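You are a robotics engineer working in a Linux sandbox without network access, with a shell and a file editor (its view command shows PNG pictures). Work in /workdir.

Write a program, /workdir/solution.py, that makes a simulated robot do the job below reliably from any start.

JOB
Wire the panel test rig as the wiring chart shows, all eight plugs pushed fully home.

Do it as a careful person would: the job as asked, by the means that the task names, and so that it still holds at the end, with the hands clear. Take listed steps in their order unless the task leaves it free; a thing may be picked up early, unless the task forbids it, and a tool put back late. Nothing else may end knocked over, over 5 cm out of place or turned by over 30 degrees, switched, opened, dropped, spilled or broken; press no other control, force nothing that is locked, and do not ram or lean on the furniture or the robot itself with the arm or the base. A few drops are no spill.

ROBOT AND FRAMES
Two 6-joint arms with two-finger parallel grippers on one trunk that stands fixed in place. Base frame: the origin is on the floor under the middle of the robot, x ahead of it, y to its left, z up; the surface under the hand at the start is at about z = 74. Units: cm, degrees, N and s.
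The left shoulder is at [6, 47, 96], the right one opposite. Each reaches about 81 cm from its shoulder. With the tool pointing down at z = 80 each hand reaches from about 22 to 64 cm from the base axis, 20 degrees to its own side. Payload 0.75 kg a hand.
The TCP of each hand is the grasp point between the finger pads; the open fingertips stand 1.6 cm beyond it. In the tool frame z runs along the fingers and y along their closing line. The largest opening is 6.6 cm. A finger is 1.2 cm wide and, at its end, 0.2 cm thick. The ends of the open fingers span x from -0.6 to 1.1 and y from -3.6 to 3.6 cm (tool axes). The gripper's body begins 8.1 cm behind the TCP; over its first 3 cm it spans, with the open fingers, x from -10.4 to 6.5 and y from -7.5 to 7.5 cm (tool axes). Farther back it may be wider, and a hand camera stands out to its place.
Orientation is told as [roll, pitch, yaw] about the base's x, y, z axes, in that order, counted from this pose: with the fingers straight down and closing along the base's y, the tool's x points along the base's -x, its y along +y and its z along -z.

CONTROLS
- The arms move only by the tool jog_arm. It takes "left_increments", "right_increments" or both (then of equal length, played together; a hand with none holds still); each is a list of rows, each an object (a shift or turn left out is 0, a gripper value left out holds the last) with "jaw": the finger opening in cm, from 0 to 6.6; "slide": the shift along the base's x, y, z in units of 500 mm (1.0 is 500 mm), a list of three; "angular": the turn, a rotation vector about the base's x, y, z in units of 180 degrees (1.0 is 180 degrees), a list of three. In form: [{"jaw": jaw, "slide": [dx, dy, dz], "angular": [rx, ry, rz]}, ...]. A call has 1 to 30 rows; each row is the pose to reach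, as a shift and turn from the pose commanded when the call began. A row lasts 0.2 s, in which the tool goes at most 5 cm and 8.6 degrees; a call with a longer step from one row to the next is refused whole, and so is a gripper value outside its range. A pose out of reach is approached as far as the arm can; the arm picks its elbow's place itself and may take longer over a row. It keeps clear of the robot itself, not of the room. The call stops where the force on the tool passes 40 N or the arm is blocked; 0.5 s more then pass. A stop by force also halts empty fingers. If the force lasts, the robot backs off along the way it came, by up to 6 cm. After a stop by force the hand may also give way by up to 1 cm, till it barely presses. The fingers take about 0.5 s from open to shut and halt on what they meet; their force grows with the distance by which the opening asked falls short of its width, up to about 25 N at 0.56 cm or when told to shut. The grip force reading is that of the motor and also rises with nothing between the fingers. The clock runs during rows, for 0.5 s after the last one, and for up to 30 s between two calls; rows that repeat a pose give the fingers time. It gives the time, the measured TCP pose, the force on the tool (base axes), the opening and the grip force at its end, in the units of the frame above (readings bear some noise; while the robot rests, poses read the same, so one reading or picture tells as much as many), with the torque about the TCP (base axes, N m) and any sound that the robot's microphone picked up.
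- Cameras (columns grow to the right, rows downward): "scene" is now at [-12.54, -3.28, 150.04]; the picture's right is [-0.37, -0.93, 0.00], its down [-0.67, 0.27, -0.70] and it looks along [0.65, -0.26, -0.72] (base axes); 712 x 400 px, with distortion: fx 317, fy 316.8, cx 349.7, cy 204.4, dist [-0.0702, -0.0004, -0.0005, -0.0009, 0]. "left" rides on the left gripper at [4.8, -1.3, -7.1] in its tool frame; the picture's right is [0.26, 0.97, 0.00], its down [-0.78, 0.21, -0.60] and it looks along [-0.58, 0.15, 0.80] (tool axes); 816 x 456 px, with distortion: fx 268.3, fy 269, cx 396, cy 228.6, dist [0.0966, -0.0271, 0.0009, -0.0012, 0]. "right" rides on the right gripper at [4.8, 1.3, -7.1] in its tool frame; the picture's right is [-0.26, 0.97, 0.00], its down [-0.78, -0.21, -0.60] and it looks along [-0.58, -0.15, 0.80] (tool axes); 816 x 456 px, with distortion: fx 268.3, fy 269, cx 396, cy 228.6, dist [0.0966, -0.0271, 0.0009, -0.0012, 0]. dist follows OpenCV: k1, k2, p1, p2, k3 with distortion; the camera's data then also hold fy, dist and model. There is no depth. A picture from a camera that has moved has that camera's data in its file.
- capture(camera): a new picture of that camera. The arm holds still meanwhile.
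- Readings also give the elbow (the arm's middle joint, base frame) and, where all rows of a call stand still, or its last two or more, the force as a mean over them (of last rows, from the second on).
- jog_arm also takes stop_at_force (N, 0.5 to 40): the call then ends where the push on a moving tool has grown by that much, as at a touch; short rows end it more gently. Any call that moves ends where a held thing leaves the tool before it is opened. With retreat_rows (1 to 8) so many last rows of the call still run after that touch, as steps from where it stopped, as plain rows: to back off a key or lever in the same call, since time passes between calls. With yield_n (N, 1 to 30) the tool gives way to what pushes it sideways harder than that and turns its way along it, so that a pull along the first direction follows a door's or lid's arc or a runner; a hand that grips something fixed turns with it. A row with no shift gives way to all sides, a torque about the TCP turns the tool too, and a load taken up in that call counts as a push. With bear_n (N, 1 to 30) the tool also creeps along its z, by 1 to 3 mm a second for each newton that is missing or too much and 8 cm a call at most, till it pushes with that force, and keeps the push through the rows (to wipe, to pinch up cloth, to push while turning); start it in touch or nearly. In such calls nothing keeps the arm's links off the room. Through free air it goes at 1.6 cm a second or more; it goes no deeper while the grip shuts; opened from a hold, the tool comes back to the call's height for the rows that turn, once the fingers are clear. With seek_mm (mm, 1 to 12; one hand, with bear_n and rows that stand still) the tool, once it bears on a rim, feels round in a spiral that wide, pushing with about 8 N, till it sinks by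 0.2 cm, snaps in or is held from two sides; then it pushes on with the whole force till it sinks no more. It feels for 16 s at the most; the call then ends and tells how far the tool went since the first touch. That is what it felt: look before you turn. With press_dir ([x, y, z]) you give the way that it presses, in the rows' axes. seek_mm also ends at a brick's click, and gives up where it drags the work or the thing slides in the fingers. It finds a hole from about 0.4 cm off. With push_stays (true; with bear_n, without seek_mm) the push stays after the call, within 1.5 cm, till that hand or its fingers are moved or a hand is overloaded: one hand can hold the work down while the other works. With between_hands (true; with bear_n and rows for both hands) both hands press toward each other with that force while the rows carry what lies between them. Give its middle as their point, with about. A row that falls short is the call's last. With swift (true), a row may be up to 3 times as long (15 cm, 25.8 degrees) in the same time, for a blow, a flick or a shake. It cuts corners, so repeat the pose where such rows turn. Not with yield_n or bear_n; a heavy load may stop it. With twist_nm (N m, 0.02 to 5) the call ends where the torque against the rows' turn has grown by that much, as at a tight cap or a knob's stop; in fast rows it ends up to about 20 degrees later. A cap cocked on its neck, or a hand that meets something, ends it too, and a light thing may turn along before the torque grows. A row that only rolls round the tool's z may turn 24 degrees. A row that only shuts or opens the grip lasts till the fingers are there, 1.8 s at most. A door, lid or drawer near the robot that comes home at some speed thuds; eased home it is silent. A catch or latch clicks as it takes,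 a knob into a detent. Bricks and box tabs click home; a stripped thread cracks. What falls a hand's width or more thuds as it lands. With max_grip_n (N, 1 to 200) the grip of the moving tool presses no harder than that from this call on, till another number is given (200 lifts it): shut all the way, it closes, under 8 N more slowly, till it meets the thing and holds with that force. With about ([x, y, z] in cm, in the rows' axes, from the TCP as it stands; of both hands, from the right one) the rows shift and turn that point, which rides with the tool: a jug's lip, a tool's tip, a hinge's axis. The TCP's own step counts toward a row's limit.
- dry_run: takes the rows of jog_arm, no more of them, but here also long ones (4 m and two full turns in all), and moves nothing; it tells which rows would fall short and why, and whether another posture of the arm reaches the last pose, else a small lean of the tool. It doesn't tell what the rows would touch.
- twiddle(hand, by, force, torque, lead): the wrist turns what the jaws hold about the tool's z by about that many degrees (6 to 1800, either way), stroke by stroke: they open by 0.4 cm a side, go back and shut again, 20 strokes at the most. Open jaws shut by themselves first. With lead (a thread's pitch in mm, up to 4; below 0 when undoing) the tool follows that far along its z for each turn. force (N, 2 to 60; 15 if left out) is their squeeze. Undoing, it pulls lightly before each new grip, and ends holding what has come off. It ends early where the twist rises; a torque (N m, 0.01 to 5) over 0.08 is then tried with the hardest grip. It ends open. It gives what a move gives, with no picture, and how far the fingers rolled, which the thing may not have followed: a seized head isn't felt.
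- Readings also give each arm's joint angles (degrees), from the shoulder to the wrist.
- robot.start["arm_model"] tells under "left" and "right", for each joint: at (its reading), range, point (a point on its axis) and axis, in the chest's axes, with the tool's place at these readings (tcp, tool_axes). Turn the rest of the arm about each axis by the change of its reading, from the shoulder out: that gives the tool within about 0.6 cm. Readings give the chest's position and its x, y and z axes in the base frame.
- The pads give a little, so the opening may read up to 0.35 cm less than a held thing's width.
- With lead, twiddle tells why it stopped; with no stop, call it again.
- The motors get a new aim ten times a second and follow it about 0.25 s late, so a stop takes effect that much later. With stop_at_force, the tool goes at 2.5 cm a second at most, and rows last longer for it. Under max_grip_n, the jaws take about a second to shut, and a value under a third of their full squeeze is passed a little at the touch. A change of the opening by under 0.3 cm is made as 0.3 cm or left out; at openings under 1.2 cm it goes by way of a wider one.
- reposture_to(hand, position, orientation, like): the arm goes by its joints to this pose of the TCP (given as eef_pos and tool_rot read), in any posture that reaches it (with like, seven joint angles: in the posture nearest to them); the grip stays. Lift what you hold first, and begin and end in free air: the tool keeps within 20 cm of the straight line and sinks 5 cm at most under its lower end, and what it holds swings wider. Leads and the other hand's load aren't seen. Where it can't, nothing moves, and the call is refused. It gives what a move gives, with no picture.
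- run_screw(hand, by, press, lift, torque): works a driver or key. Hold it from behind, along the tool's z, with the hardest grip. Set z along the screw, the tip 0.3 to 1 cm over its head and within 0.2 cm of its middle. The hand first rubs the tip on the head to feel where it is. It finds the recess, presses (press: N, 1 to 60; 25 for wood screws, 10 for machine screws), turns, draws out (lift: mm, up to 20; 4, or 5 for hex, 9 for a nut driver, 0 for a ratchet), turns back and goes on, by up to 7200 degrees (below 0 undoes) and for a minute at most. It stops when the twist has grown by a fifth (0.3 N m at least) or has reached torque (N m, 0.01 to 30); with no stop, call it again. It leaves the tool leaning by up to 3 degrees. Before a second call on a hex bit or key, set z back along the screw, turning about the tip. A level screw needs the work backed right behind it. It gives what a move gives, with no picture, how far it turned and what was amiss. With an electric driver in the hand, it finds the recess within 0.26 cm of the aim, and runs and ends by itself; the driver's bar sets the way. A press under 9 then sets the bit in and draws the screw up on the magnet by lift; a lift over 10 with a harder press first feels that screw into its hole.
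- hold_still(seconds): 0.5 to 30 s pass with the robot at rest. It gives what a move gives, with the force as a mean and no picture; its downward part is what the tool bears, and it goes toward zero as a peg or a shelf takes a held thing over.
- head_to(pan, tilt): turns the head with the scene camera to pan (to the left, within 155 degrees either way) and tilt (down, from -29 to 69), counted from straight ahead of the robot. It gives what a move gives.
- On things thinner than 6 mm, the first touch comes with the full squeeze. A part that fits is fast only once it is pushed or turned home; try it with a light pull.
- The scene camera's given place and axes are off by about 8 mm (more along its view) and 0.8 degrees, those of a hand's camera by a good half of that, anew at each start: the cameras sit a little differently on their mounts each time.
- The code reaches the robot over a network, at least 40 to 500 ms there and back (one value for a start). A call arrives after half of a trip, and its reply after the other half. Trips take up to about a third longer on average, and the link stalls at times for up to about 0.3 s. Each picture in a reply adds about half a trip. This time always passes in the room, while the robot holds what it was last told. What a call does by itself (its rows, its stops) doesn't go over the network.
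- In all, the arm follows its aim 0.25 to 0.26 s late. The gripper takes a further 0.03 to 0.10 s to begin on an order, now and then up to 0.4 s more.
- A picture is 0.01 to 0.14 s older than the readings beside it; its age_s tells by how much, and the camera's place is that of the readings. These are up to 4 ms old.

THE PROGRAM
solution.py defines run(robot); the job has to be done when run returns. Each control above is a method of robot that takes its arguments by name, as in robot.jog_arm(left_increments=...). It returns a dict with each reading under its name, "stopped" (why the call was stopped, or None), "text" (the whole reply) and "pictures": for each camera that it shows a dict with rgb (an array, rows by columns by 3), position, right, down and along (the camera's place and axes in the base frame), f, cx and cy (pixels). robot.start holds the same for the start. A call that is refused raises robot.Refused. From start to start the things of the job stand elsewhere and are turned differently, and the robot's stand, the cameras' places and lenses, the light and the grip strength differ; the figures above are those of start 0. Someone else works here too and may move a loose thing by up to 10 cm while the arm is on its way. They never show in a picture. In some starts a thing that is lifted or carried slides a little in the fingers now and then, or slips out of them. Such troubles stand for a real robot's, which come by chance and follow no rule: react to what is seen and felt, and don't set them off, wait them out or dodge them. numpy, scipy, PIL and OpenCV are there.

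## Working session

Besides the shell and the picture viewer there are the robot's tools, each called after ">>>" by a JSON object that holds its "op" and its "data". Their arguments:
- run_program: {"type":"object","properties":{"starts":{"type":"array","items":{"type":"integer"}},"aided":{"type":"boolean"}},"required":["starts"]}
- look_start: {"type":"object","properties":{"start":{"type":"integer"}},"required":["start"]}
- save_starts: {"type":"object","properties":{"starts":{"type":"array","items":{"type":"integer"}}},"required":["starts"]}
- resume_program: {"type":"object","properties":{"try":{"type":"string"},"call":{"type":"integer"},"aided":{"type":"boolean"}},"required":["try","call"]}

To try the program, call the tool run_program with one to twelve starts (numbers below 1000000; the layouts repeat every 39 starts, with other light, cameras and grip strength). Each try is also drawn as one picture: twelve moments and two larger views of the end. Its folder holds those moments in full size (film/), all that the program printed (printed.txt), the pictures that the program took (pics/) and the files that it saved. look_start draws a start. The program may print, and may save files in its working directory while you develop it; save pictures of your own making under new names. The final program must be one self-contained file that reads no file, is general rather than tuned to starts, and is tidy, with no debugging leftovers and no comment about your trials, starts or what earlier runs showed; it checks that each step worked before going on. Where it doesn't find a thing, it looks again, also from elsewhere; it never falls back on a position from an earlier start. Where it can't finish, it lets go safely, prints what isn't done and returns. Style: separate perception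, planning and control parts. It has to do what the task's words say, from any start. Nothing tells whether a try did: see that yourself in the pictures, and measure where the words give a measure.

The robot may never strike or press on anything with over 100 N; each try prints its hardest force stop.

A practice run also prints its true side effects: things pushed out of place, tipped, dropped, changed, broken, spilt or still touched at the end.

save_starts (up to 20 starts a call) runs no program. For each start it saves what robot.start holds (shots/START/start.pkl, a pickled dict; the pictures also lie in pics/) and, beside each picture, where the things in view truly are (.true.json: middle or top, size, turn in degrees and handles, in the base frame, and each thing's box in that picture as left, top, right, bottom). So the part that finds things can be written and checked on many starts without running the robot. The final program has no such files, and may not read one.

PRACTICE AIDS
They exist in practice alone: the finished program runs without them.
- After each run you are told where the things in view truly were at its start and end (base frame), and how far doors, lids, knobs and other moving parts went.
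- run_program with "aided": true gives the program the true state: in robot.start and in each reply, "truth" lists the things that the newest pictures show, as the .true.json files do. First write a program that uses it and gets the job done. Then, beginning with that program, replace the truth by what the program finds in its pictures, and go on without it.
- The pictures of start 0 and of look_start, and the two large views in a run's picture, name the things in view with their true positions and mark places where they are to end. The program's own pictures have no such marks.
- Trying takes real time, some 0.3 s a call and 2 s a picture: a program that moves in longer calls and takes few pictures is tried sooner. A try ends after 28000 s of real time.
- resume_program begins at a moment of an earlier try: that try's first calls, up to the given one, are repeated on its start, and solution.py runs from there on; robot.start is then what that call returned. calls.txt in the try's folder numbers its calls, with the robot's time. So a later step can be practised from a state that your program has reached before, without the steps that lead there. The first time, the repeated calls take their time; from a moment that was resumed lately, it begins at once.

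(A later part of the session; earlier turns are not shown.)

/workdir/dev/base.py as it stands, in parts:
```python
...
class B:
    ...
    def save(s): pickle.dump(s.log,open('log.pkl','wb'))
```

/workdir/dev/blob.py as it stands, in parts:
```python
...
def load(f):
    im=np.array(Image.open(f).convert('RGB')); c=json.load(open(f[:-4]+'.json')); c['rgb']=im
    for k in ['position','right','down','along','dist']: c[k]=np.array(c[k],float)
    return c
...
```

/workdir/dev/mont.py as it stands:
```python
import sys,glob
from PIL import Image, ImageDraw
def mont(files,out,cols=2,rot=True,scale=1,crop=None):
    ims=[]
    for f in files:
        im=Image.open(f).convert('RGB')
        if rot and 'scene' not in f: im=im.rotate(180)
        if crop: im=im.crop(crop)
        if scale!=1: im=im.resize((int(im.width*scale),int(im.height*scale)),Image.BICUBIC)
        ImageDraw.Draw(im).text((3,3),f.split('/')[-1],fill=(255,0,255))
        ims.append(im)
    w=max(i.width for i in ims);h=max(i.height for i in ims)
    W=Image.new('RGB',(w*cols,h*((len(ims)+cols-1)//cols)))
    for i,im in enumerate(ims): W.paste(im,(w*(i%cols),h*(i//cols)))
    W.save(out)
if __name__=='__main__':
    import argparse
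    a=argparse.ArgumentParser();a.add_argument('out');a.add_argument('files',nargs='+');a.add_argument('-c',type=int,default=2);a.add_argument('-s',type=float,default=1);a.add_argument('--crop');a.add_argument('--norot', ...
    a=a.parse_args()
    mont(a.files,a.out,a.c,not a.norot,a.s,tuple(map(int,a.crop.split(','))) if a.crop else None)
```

>>> {"op": "run_program", "data": {"starts": [37], "aided": true}}

```text
start 37: the program ran to its end; ended at 100 s after 91 calls; force stops 0; side effects: none; picture: runs/007_start37/film.png
truly, at the start (base frame, cm): blue signal lead middle [33.7, 19.5, 75.3]; blue plug middle [43.8, 24.0, 75.6], turned -90.0 degrees; blue plug middle [43.8, 15.0, 75.6], turned -90.0 degrees; red power lead middle [33.7, 1.5, 75.3]; red plug middle [43.9, 6.0, 75.6], turned -90.0 degrees; red plug middle [43.9, -3.0, 75.6], turned -90.0 degrees; white lamp lead middle [33.7, -16.5, 75.3]; white plug middle [43.8, -12.0, 75.6], turned -90.0 degrees; white plug middle [43.8, -21.0, 75.6], turned -90.0 degrees; yellow keypad lead middle [33.7, -34.5, 75.3]; yellow plug middle [44.1, -30.0, 75.6], turned -90.0 degrees; yellow plug middle [44.1, -39.0, 75.6], turned -90.0 degrees; panel test rig middle [42.8, -7.5, 78.3], turned -90.0 degrees; wiring chart middle [74.1, 1.4, 87.3], turned -79.0 degrees
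truly, at the end (base frame, cm): blue signal lead middle [33.7, 19.5, 75.3]; blue plug middle [43.8, 24.0, 75.6], turned -90.0 degrees; blue plug middle [43.8, 15.0, 75.6], turned -90.0 degrees; red power lead middle [33.7, 1.5, 75.3]; red plug middle [43.9, 6.0, 75.6], turned -90.0 degrees; red plug middle [43.9, -3.0, 75.6], turned -90.0 degrees; white lamp lead middle [33.7, -16.5, 75.3]; white plug middle [43.8, -12.0, 75.6], turned -90.0 degrees; white plug middle [43.8, -21.0, 75.6], turned -90.0 degrees; yellow keypad lead middle [33.7, -34.5, 75.3]; yellow plug middle [44.1, -30.0, 75.6], turned -90.0 degrees; yellow plug middle [44.1, -39.0, 75.6], turned -90.0 degrees; panel test rig middle [42.8, -7.5, 78.3], turned -90.0 degrees
4] [0.1, -9.9, 0.0] None [23.2, 27.0, 0.0, 103.8, -5.8, 40.2, 27.4]
right [47.57, -35.49, 80.54] [0.3, -10.3, 0.1] None [16.7, 24.6, 0.0, 108.8, -4.4, 36.8, 19.8]
right [45.25, -37.33, 94.29] [-0.1, -30.5, 0.2] None [18.4, -2.7, 0.0, 122.1, -17.3, 32.6, 30.5]
right [44.42, -27.49, 93.96] [-0.4, -30.3, 0.5] None [34.6, 4.0, 0.0, 114.4, -27.1, 39.2, 51.9]
right [44.94, -17.61, 93.9] [-0.5, -30.2, 0.4] None [45.6, 15.7, 0.0, 98.1, -29.0, 48.1, 61.4]
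right [44.82, -7.53, 93.84] [-0.2, -30.1, 0.1] None [53.9, 29.6, 0.0, 75.9, -28.2, 59.1, 65.2]
right [44.88, 2.66, 93.95] [0.4, -30.0, -0.7] None [59.8, 52.9, 0.0, 33.5, -26.1, 78.7, 62.2]
left [49.25, 23.13, 85.83] [0.5, -44.9, -0.7] None [39.3, 22.1, 0.0, 113.8, -77.1, 27.3, 105.2]
left [50.04, 17.32, 86.03] [0.3, -45.0, -0.1] None [44.8, 28.1, 0.0, 102.4, -66.7, 33.0, 98.0]
left [49.83, 12.56, 85.78] [0.1, -45.4, -0.4] None [49.3, 33.2, 0.0, 93.8, -62.5, 37.3, 95.6]
left [49.8, 7.57, 85.8] [0.0, -44.9, 0.1] None [53.0, 39.5, 0.0, 81.5, -55.4, 43.3, 89.8]
left [49.86, 2.53, 85.99] [0.4, -44.9, -0.1] None [56.3, 47.2, 0.0, 66.1, -49.9, 50.6, 83.8]
left [50.01, -2.5, 85.85] [-0.1, -44.9, 0.2] None [58.9, 58.0, 0.0, 45.0, -44.7, 59.0, 76.7]
left [49.84, -5.5, 85.92] [0.1, -45.3, -0.2] None [60.6, 70.7, 0.0, 19.9, -41.4, 69.0, 68.6]
left [49.84, -5.52, 85.9] [0.1, -45.3, -0.2] None [60.6, 70.8, 0.0, 19.8, -41.4, 69.0, 68.5]
left [49.54, -5.45, 84.6] [1.1, -44.3, -1.6] None [60.6, 70.4, 0.0, 22.5, -41.1, 67.7, 68.9]
left [49.22, -5.63, 85.33] [-0.1, -42.9, -0.5] None [60.6, 70.7, 0.0, 20.0, -38.9, 69.5, 67.5]
left [48.28, -1.56, 81.24] [0.1, -19.6, 0.7] None [53.8, 70.8, 0.0, 19.6, -16.2, 78.5, 56.2]
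left [47.57, 4.64, 80.48] [0.2, -9.7, 0.0] None [48.0, 55.7, 0.0, 49.4, -7.8, 68.8, 50.4]
left [47.84, 9.5, 80.62] [0.0, -9.6, 0.1] None [44.3, 47.3, 0.0, 65.4, -7.7, 60.6, 47.7]
left [47.67, 14.44, 80.74] [-0.4, -10.1, 0.1] None [40.4, 40.2, 0.0, 79.1, -7.8, 53.0, 44.6]
left [47.67, 19.62, 80.96] [-0.4, -10.3, 0.1] None [35.6, 34.6, 0.0, 89.2, -7.6, 47.9, 40.2]
left [47.95, 24.39, 80.66] [0.1, -10.0, 0.0] None [30.4, 31.5, 0.0, 95.7, -7.2, 44.5, 35.2]
left [45.12, 22.01, 94.35] [0.0, -30.3, -0.7] None [40.6, 10.2, 0.0, 105.2, -27.8, 44.0, 56.6]
left [44.86, 12.67, 94.33] [-0.1, -30.6, -0.1] None [50.1, 21.5, 0.0, 88.4, -29.1, 53.1, 64.1]
left [44.65, 2.69, 94.1] [0.2, -30.1, 0.2] None [57.2, 38.0, 0.0, 60.8, -27.5, 66.6, 65.2]
left [45.09, -4.05, 93.84] [-0.3, -30.4, 0.2] None [60.4, 62.3, 0.0, 15.3, -26.0, 86.4, 58.4]
```

```bash
cd /workdir; ls runs; python3 dev/mont.py view/a.png -c 5 $(ls runs/007_start37/pics/0*t.png runs/007_start37/pics/1*t.png| tail -n +3) -s 0.5
```

```text
002_start1
004_start0
005_start0
006_start0
007_start37
```

View /workdir/view/a.png

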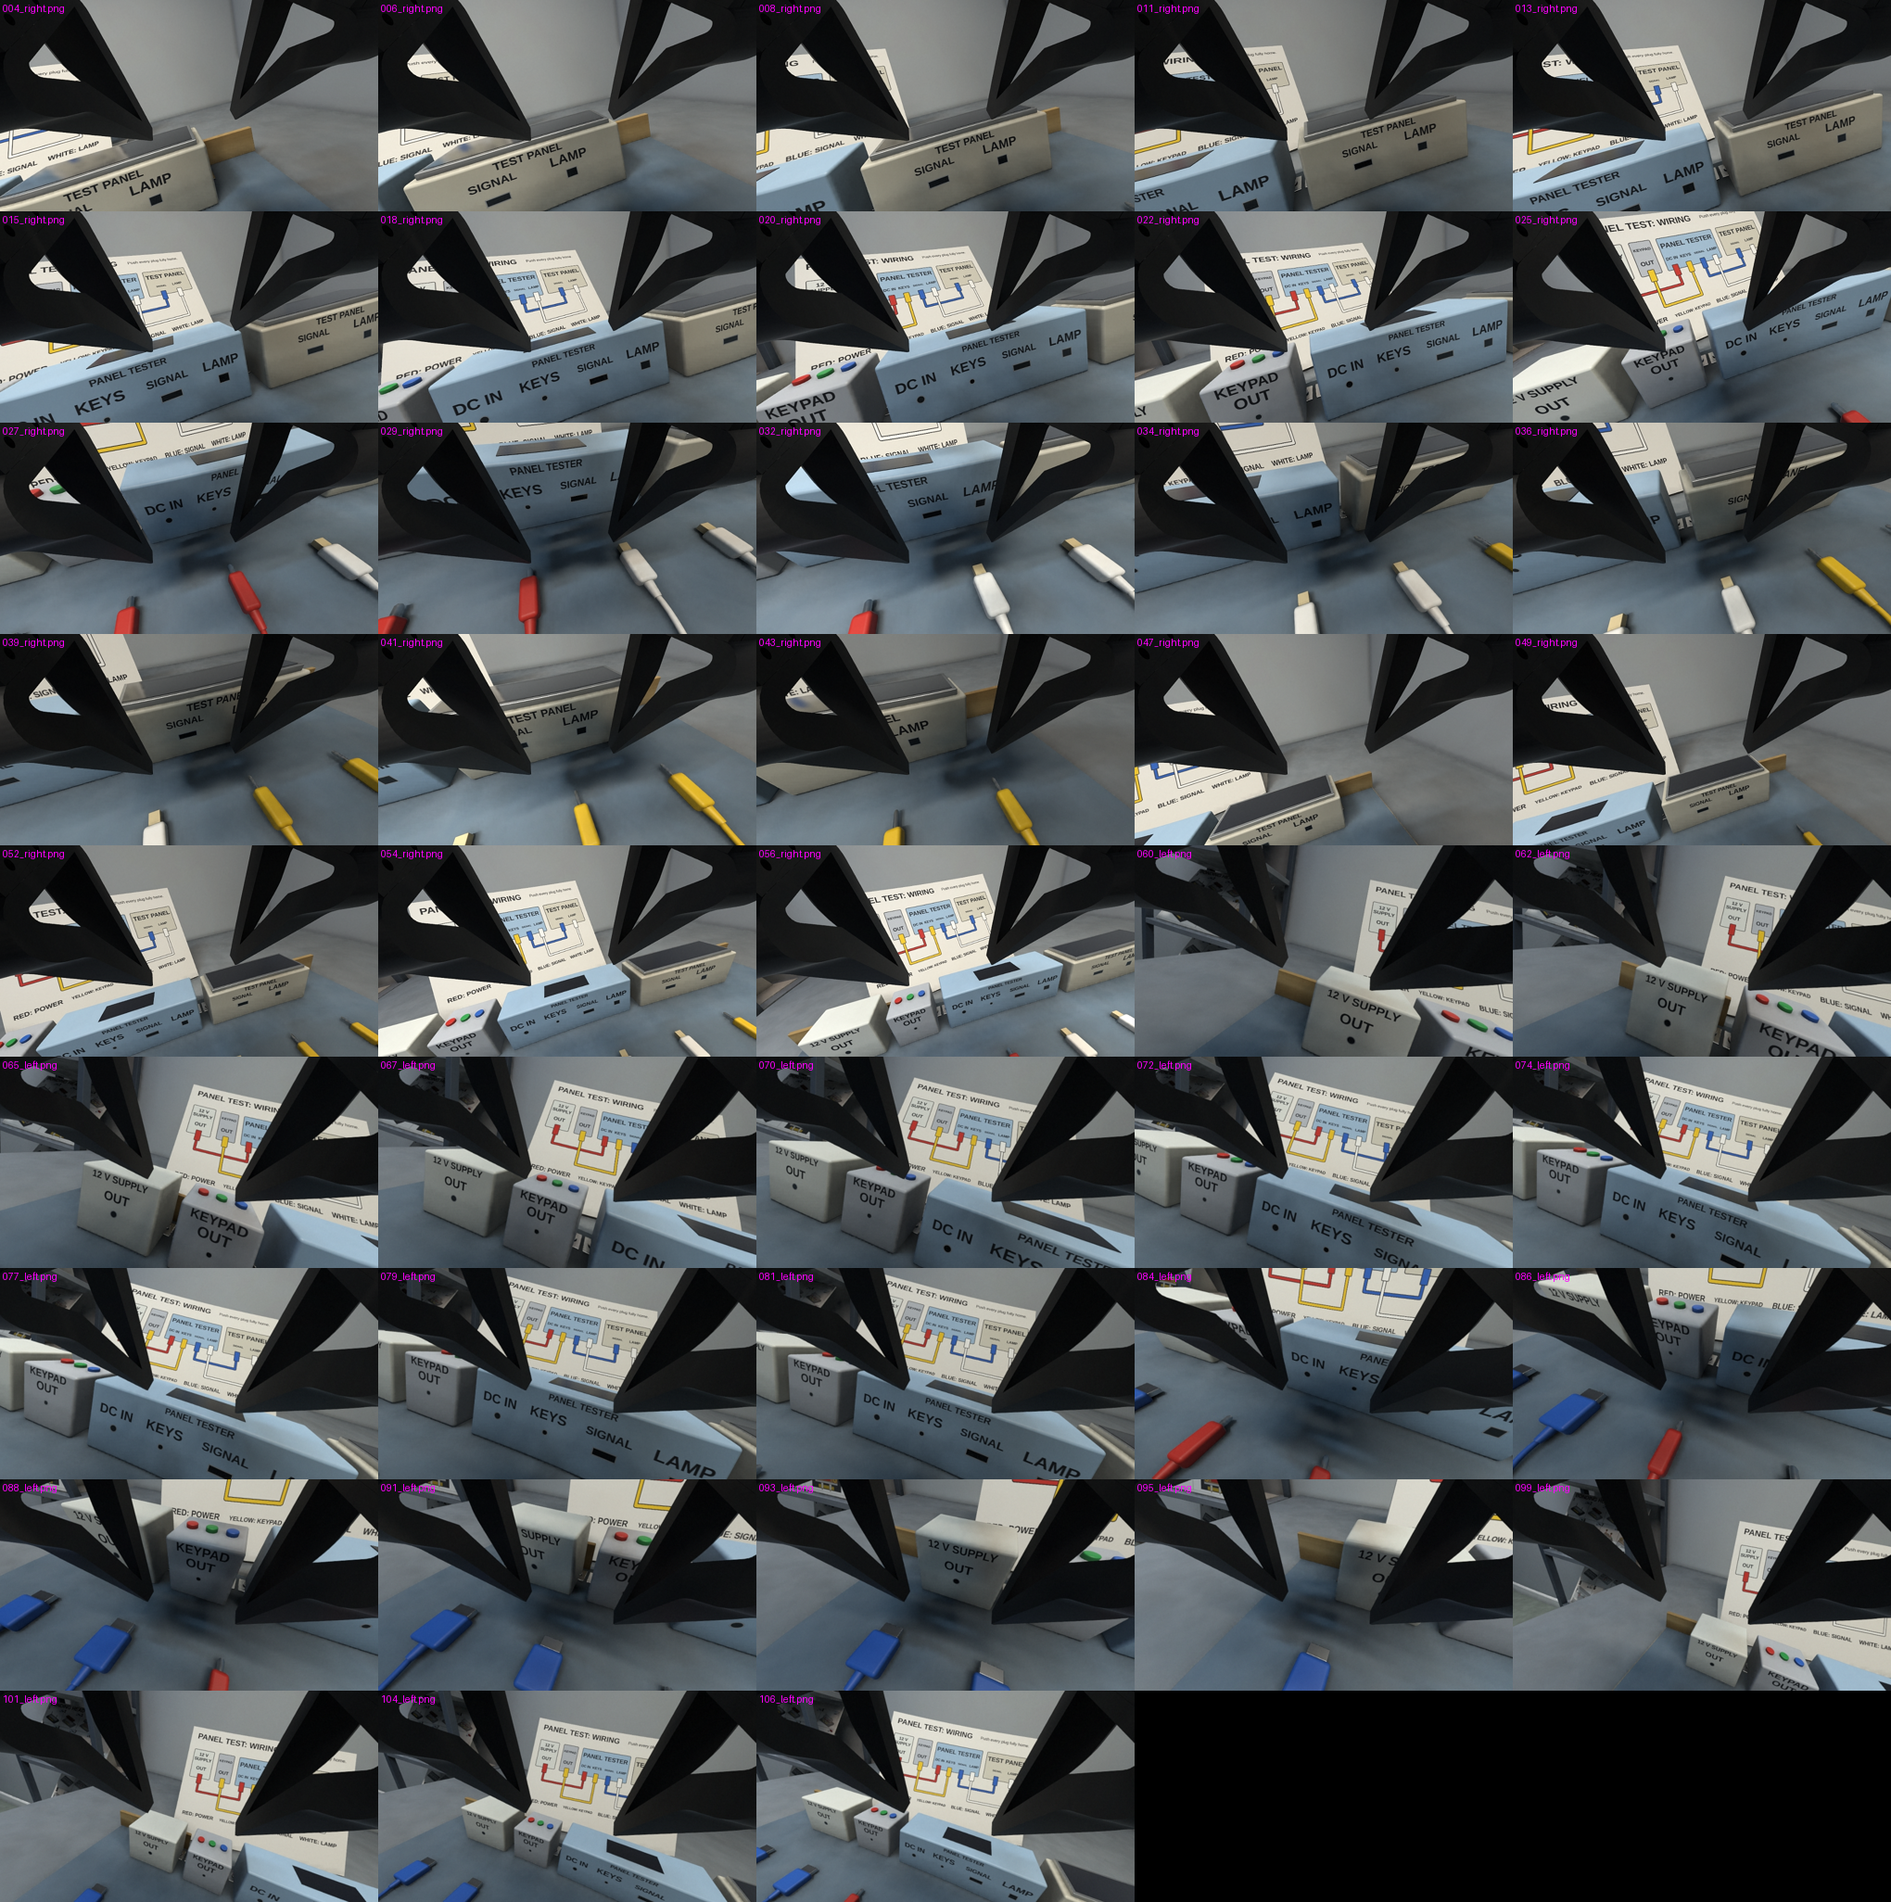

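```bash
cd /workdir; cat > dev/sfm.py <<'E'
import cv2,numpy as np,json,glob,sys,pickle
sys.path.insert(0,'dev')
from blob import load
from PIL import Image
from scipy.spatial.transform import Rotation as Rot
from scipy.spatial import cKDTree
def K(c): return np.array([[c['f'],0,c['cx']],[0,c['fy'],c['cy']],[0,0,1.]])
def Rm(c):
    R=np.stack([c['right'],c['down'],c['along']],1); u,_,v=np.linalg.svd(R); return u@v
def proj(c,R,p,X):
    Y=(X-p)@R; x=Y[...,0]/Y[...,2];y=Y[...,1]/Y[...,2]; k1,k2,p1,p2,k3=c['dist']; r=x*x+y*y; d=1+k1*r+k2*r*r
    u=x*d+2*p1*x*y+p2*(r+2*x*x); v=y*d+p1*(r+2*y*y)+2*p2*x*y
    bad=(Y[...,2]<0.5)|(r>3.2)
    return np.where(bad[...,None],-1e4,np.stack([c['f']*u+c['cx'],c['fy']*v+c['cy']],-1))
def ortho(c,R,p,x,res=0.05,yr=(32,-32),zr=(9,-1),img=None):
    Y,Z=np.meshgrid(np.arange(yr[0],yr[1],-res),np.arange(zr[0],zr[1],-res))
    uv=proj(c,R,p,np.stack([np.full_like(Y,x),Y,Z],-1)).astype(np.float32)
    return cv2.remap(c['rgb'] if img is None else img,uv[...,0],uv[...,1],cv2.INTER_CUBIC)
if __name__=='__main__':
    O=np.array([42.8,-7.5,75.])
    ims=[]
    for f in ['011_right','013_right','015_right','018_right','020_right','022_right','025_right','054_right','056_right','062_left','065_left','067_left','070_left','072_left','106_left']:
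        c=load(f'runs/007_start37/pics/{f}.png')
        ims.append(ortho(c,Rm(c),c['position']-O,10,res=0.06,zr=(9,-2)))
    Image.fromarray(np.hstack([np.vstack(ims[:8]),np.vstack(ims[7:])])).save('view/a.png')
E
python3 dev/sfm.py
```

```text
(no output)
```

View /workdir/view/a.png

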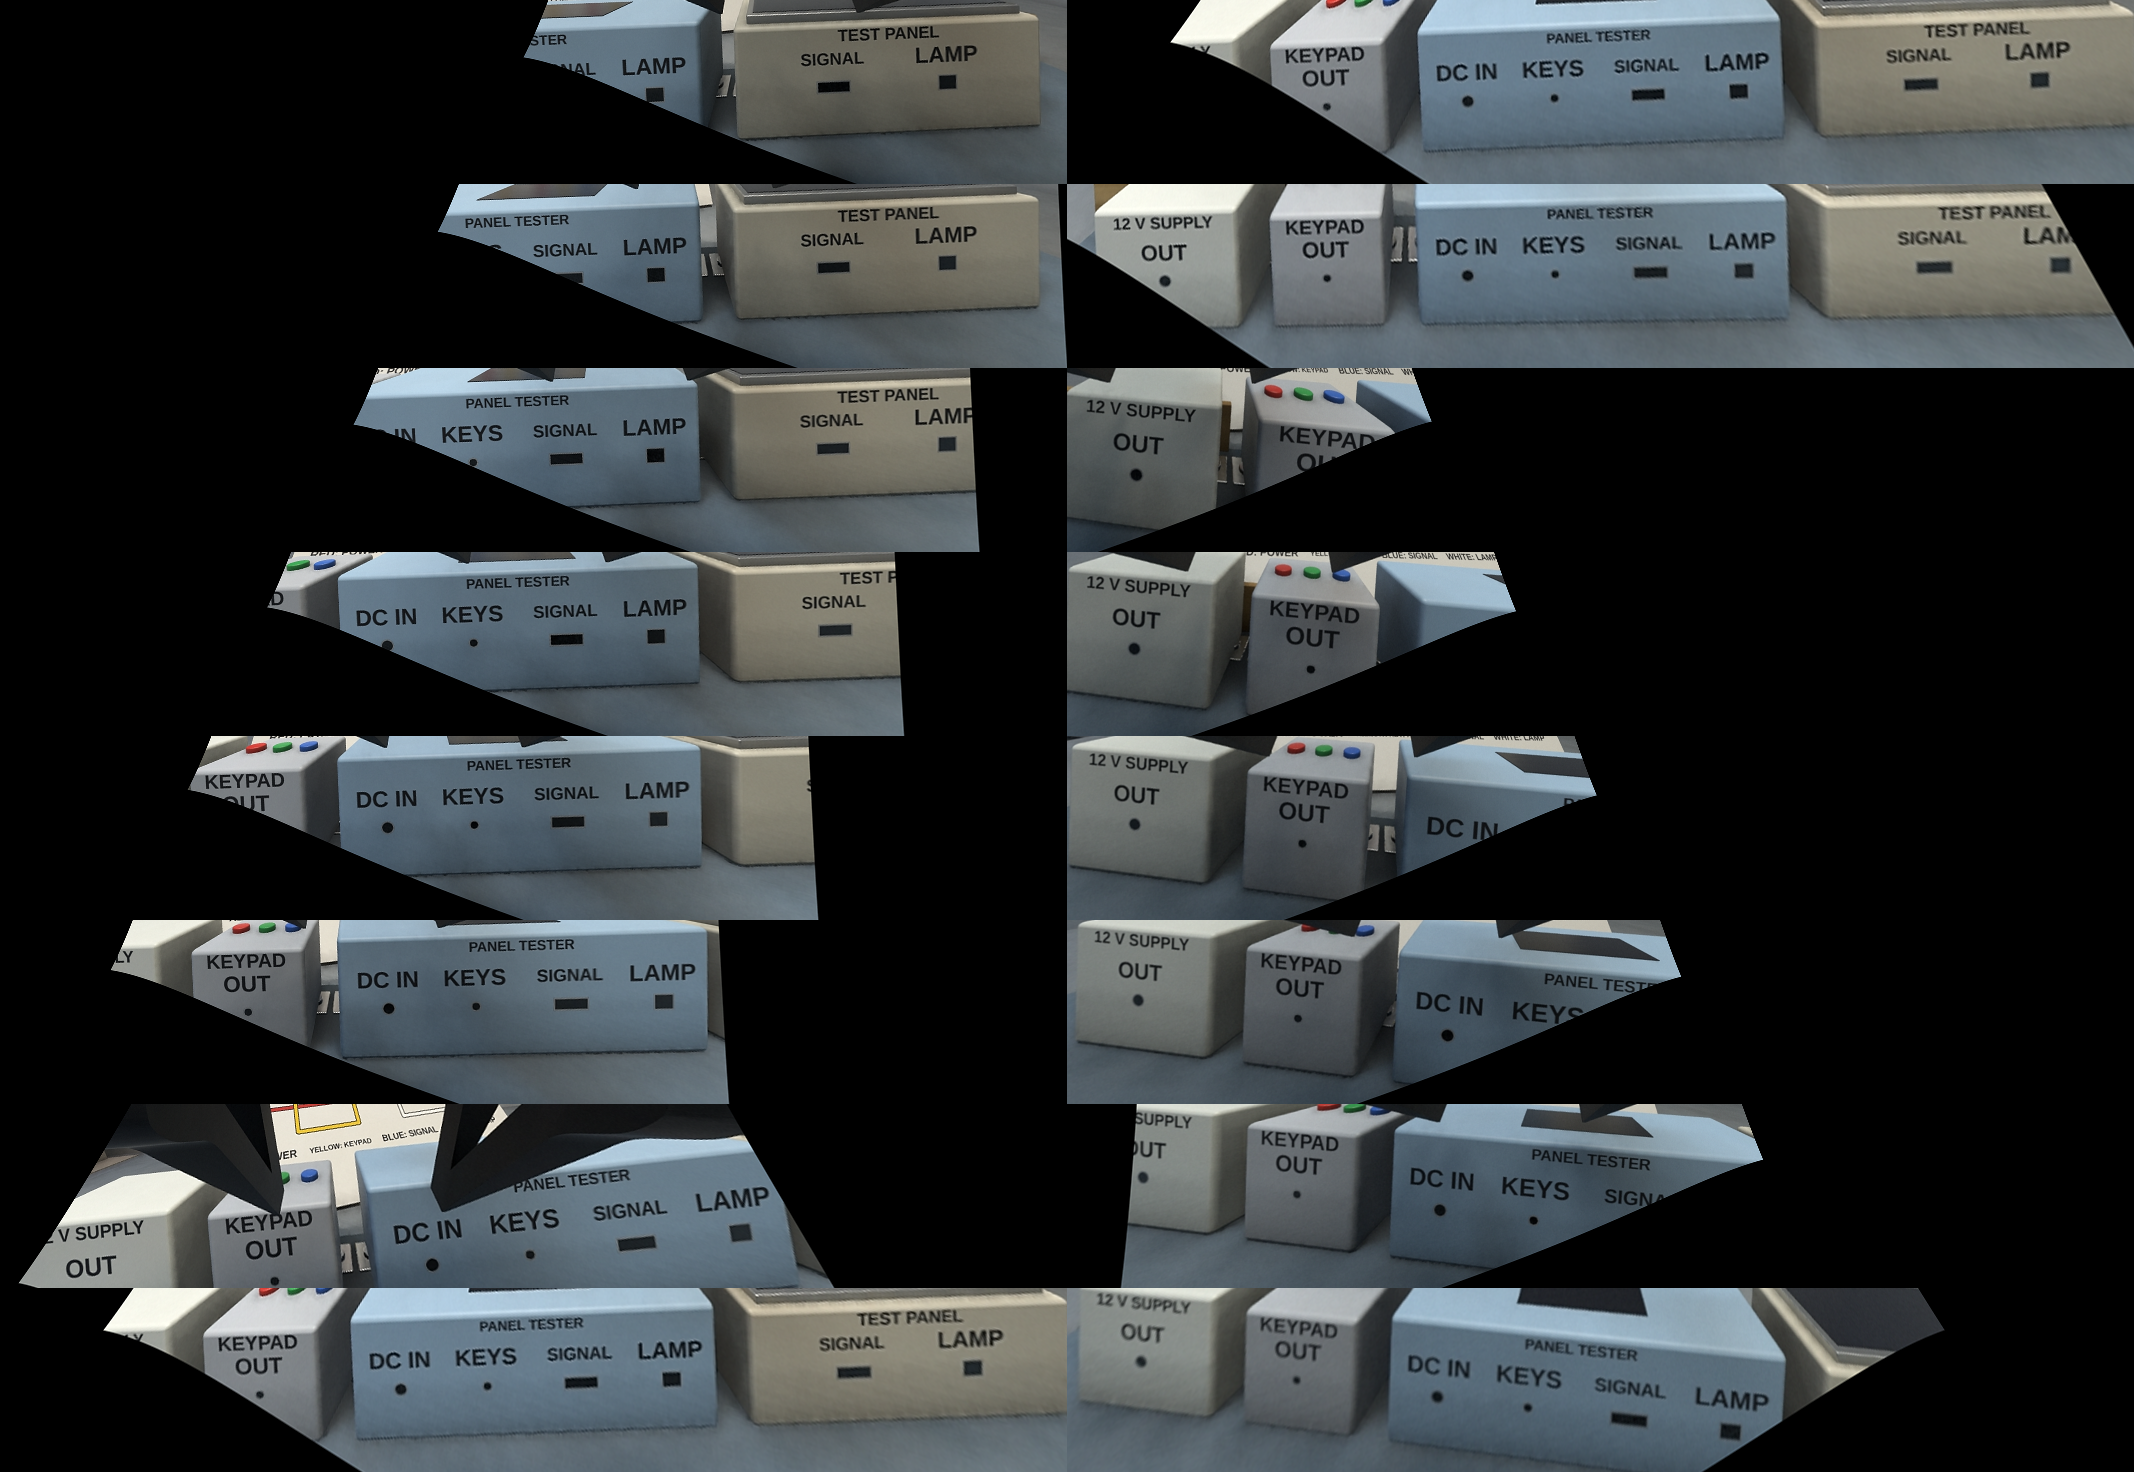

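```bash
cd /workdir; cat > dev/mosaic.py <<'E'
import cv2,numpy as np,glob,sys,pickle
sys.path.insert(0,'dev')
from blob import load
from sfm import *
from scipy.optimize import least_squares
RES=0.04; YR=(32,-32); ZR=(8,0); XF=10.
def dark(im):
    g=im.astype(np.float32).mean(2)
    gs=cv2.GaussianBlur(g,(0,0),1.0)
    bg=cv2.morphologyEx(gs,cv2.MORPH_CLOSE,cv2.getStructuringElement(cv2.MORPH_ELLIPSE,(35,35)))
    d=np.clip(1-g/np.maximum(bg,1),0,1)
    f=(gs<42).astype(np.uint8)
    f=cv2.morphologyEx(f,cv2.MORPH_OPEN,np.ones((5,5),np.uint8))
    n,l,st,_=cv2.connectedComponentsWithStats(f)
    big=np.isin(l,[i for i in range(1,n) if st[i,4]>4000]).astype(np.uint8)
    m=1-cv2.dilate(big,np.ones((11,11),np.uint8)); m[:3]=m[-3:]=0; m[:,:3]=m[:,-3:]=0
    return d.astype(np.float32),m.astype(np.float32)
def rect(v,res=RES):
    c=v['c']
    Y,Z=np.meshgrid(np.arange(YR[0],YR[1],-res),np.arange(ZR[0],ZR[1],-res))
    uv=proj(c,v['R'],v['p'],np.stack([np.full_like(Y,XF),Y,Z],-1)).astype(np.float32)
    D=cv2.remap(v['d'],uv[...,0],uv[...,1],cv2.INTER_CUBIC); M=cv2.remap(v['m'],uv[...,0],uv[...,1],cv2.INTER_NEAREST)
    a=np.gradient(uv,axis=0);b=np.gradient(uv,axis=1)
    den=np.minimum(np.linalg.norm(a,axis=-1),np.linalg.norm(b,axis=-1))/res
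    return D,M,np.clip(den,0,40)*M
def pnp(v,X,uv):
    R0,p0=v['R'],v['p']
    def f(q):
        R=Rot.from_rotvec(q[:3]).as_matrix()@R0
        return np.r_[(proj(v['c'],R,p0+q[3:],X)-uv).ravel(),q[:3]*5,q[3:]*0.3]
    s=least_squares(f,np.zeros(6),loss='soft_l1',f_scale=0.7); v['R']=Rot.from_rotvec(s.x[:3]).as_matrix()@R0; v['p']=p0+s.x[3:]
    return np.median(np.abs(s.fun[:-6]))
def yz(i,j,res=RES): return np.array([XF,YR[0]-j*res,ZR[0]-i*res])
def match(D,M,T,TM,cs,hw,hh,r,thr=0.75):
    out={}
    for k,(i,j) in enumerate(cs):
        if i-hh-r<0 or j-hw-r<0: continue
        t=T[i-hh:i+hh+1,j-hw:j+hw+1]
        if TM[i-hh:i+hh+1,j-hw:j+hw+1].min()<=0 or t.std()<0.05: continue
        s=D[i-hh-r:i+hh+r+1,j-hw-r:j+hw+r+1]
        if s.shape!=(2*(hh+r)+1,2*(hw+r)+1) or M[i,j]<1: continue
        n=cv2.matchTemplate(s,t,cv2.TM_CCOEFF_NORMED); a,b=np.unravel_index(n.argmax(),n.shape)
        if n[a,b]<thr or not(0<a<2*r and 0<b<2*r): continue
        ii,jj=i+a-r,j+b-r
        if M[ii-hh:ii+hh+1,jj-hw:jj+hw+1].min()<1: continue
        H=np.array([[n[a+1,b]-2*n[a,b]+n[a-1,b],(n[a+1,b+1]+n[a-1,b-1]-n[a+1,b-1]-n[a-1,b+1])/4],[0,n[a,b+1]-2*n[a,b]+n[a,b-1]]]);H[1,0]=H[0,1]
        d=-np.linalg.solve(H,[(n[a+1,b]-n[a-1,b])/2,(n[a,b+1]-n[a,b-1])/2])
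        if np.abs(d).max()>1: continue
        out[k]=(ii+d[0],jj+d[1])
    return out
if __name__=='__main__':
    V=[]
    for run,O in [('007_start37',[42.8,-7.5,75.]),('004_start0',[49.1,-21.3,75.])]:
      for f in sorted(glob.glob(f'runs/{run}/pics/*t.png'))[2:]:
        c=load(f); d,m=dark(c['rgb']); V.append(dict(c=c,f=f,d=d,m=m,R=Rm(c),p=c['position']-np.array(O),ok=False))
    v0=[v for v in V if '056_right' in v['f']][0]
    T,TM,_=rect(v0); v0['ok']=True
    for rnd in range(7):
        Tb=cv2.GaussianBlur(T,(0,0),2)
        for v in V:
            if v['ok'] and rnd>0: continue
            if v is v0: continue
            best=(0,)
            Tl=cv2.resize(cv2.GaussianBlur(T*(TM>0),(0,0),3),None,fx=.25,fy=.25,interpolation=cv2.INTER_AREA); Tl[:6]=0;Tl[-14:]=0; Tl-=cv2.GaussianBlur(Tl,(0,0),4)
            R0,p0=v['R'],v['p']
            for rx in np.radians([-8,-6,-4,-2,0,2,4,6,8]):
              for rz in np.radians([-6,-3,0,3,6]):
               for dx in (-1,0,1):
                w=dict(v); w['R']=Rot.from_rotvec([rx,0,rz]).as_matrix()@R0; w['p']=p0+[dx,0,0]
                D,M,_=rect(w,0.16); D=cv2.GaussianBlur(D*M,(0,0),.7); D=(D-cv2.GaussianBlur(D,(0,0),4))*M
                n=cv2.matchTemplate(np.pad(D,((20,20),(25,25))),Tl[:D.shape[0],:D.shape[1]],cv2.TM_CCORR); a,b=np.unravel_index(n.argmax(),n.shape)
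                if n[a,b]>best[0]: best=(n[a,b],w['R'],w['p']+[0,(b-25)*.16,(a-20)*.16])
            if best[0]==0: continue
            w=dict(v); w['R'],w['p']=best[1:]
            cs=[(int((ZR[0]-z)/RES),int((YR[0]-y)/RES)) for z in (3.2,4.8,6.4) for y in np.arange(29.,-29,-.7)]
            good=False
            for r,hw,hh in[(12,24,16),(6,20,14),(3,18,14)]:
                D,M,_=rect(w); mt=match(cv2.GaussianBlur(D,(0,0),2),M,Tb,TM,cs,hw,hh,r,0.7)
                if len(mt)<8: break
                X=np.array([yz(*cs[k]) for k in mt]); uv=proj(w['c'],w['R'],w['p'],np.array([yz(*q) for q in mt.values()]))
                e=pnp(w,X,uv)
            else:
                if e<0.6: v['R'],v['p'],v['ok']=w['R'],w['p'],True
            print(rnd,v['f'],v['ok'],len(mt))
        A=[v for v in V if v['ok']]
        S=0;W=0
        for v in A:
            D,M,w=rect(v); w=(w/20)**4; S=S+D*w;W=W+w
        T=(S/np.maximum(W,1e-9)).astype(np.float32);TM=W
        Image.fromarray((255-255*np.clip(T,0,1)).astype(np.uint8)).save('view/T.png')
        if rnd>=1: break
    pickle.dump(([{k:v[k] for k in ('f','R','p','ok')} for v in V],T,TM),open('dev/m0.pkl','wb'))
E
time python3 dev/mosaic.py | awk '{printf "%s %s %s %s; ",$1,substr($2,length($2)-12),$3,$4}'
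```

```text
0 004_right.png False 7; 0 006_right.png True 19; 0 008_right.png True 25; 0 011_right.png True 34; 0 013_right.png True 49; 0 015_right.png True 66; 0 018_right.png True 64; 0 020_right.png True 68; 0 022_right.png True 77; 0 025_right.png True 81; 0 027_right.png True 20; 0 029_right.png True 29; 0 032_right.png True 29; 0 034_right.png True 18; 0 036_right.png False 6; 0 039_right.png True 19; 0 041_right.png True 11; 0 043_right.png False 1; 0 047_right.png False 3; 0 049_right.png True 41; 0 052_right.png True 74; 0 054_right.png True 98; 0 /060_left.png True 15; 0 /062_left.png True 21; 0 /065_left.png True 31; 0 /067_left.png True 36; 0 /070_left.png True 48; 0 /072_left.png True 53; 0 /074_left.png True 54; 0 /077_left.png True 53; 0 /079_left.png True 68; 0 /081_left.png True 69; 0 /084_left.png True 21; 0 /086_left.png True 18; 0 /088_left.png True 17; 0 /091_left.png True 13; 0 /093_left.png True 15; 0 /095_left.png False 2; 0 /099_left.png True 23; 0 /101_left.png True 37; 0 /104_left.png True 66; 0 /106_left.png True 89; 0 005_right.png False 5; 0 008_right.png True 14; 0 012_right.png True 29; 0 015_right.png True 22; 0 019_right.png True 15; 0 022_right.png True 18; 0 027_right.png True 45; 0 030_right.png True 30; 0 034_right.png True 29; 0 037_right.png True 10; 1 004_right.png True 12; 1 036_right.png False 5; 1 043_right.png False 6; 1 047_right.png True 21; 1 /095_left.png False 3; 1 005_right.png True 15; 
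real	0m42.432s
user	0m39.849s
sys	0m2.696s
```

View /workdir/view/T.png

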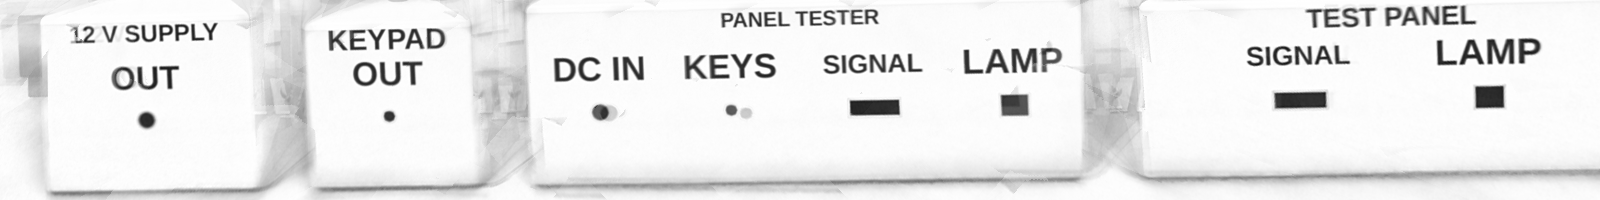

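```bash
cd /workdir; cat > dev/mosaic2.py <<'E'
from mosaic import *
from scipy.sparse import lil_matrix
Vs,T,TM=pickle.load(open('dev/m0.pkl','rb'))
V=[]
for v in Vs:
    if not v['ok']: continue
    c=load(v['f']); d,m=dark(c['rgb']); v.update(c=c,d=d,m=m); V.append(v)
ims=[]
for v in V:
    D,M,w=rect(v)
    s=slice(500,1120)
    if M[60:130,s].mean()>0.1:
        im=np.dstack([1-D,1-T,1-T])[20:150,s]*(0.6+0.4*M[20:150,s,None]); im=np.ascontiguousarray((np.clip(im,0,1)*255).astype(np.uint8)); cv2.putText(im,v['f'][5:],(3,125),0,0.4,(255,0,0)); ims.append(im)
while len(ims)%3: ims.append(ims[0]*0)
Image.fromarray(np.vstack([np.hstack(ims[i:i+3]) for i in range(0,len(ims),3)])).save('view/a.png')
E
python3 dev/mosaic2.py
```

```text
(no output)
```

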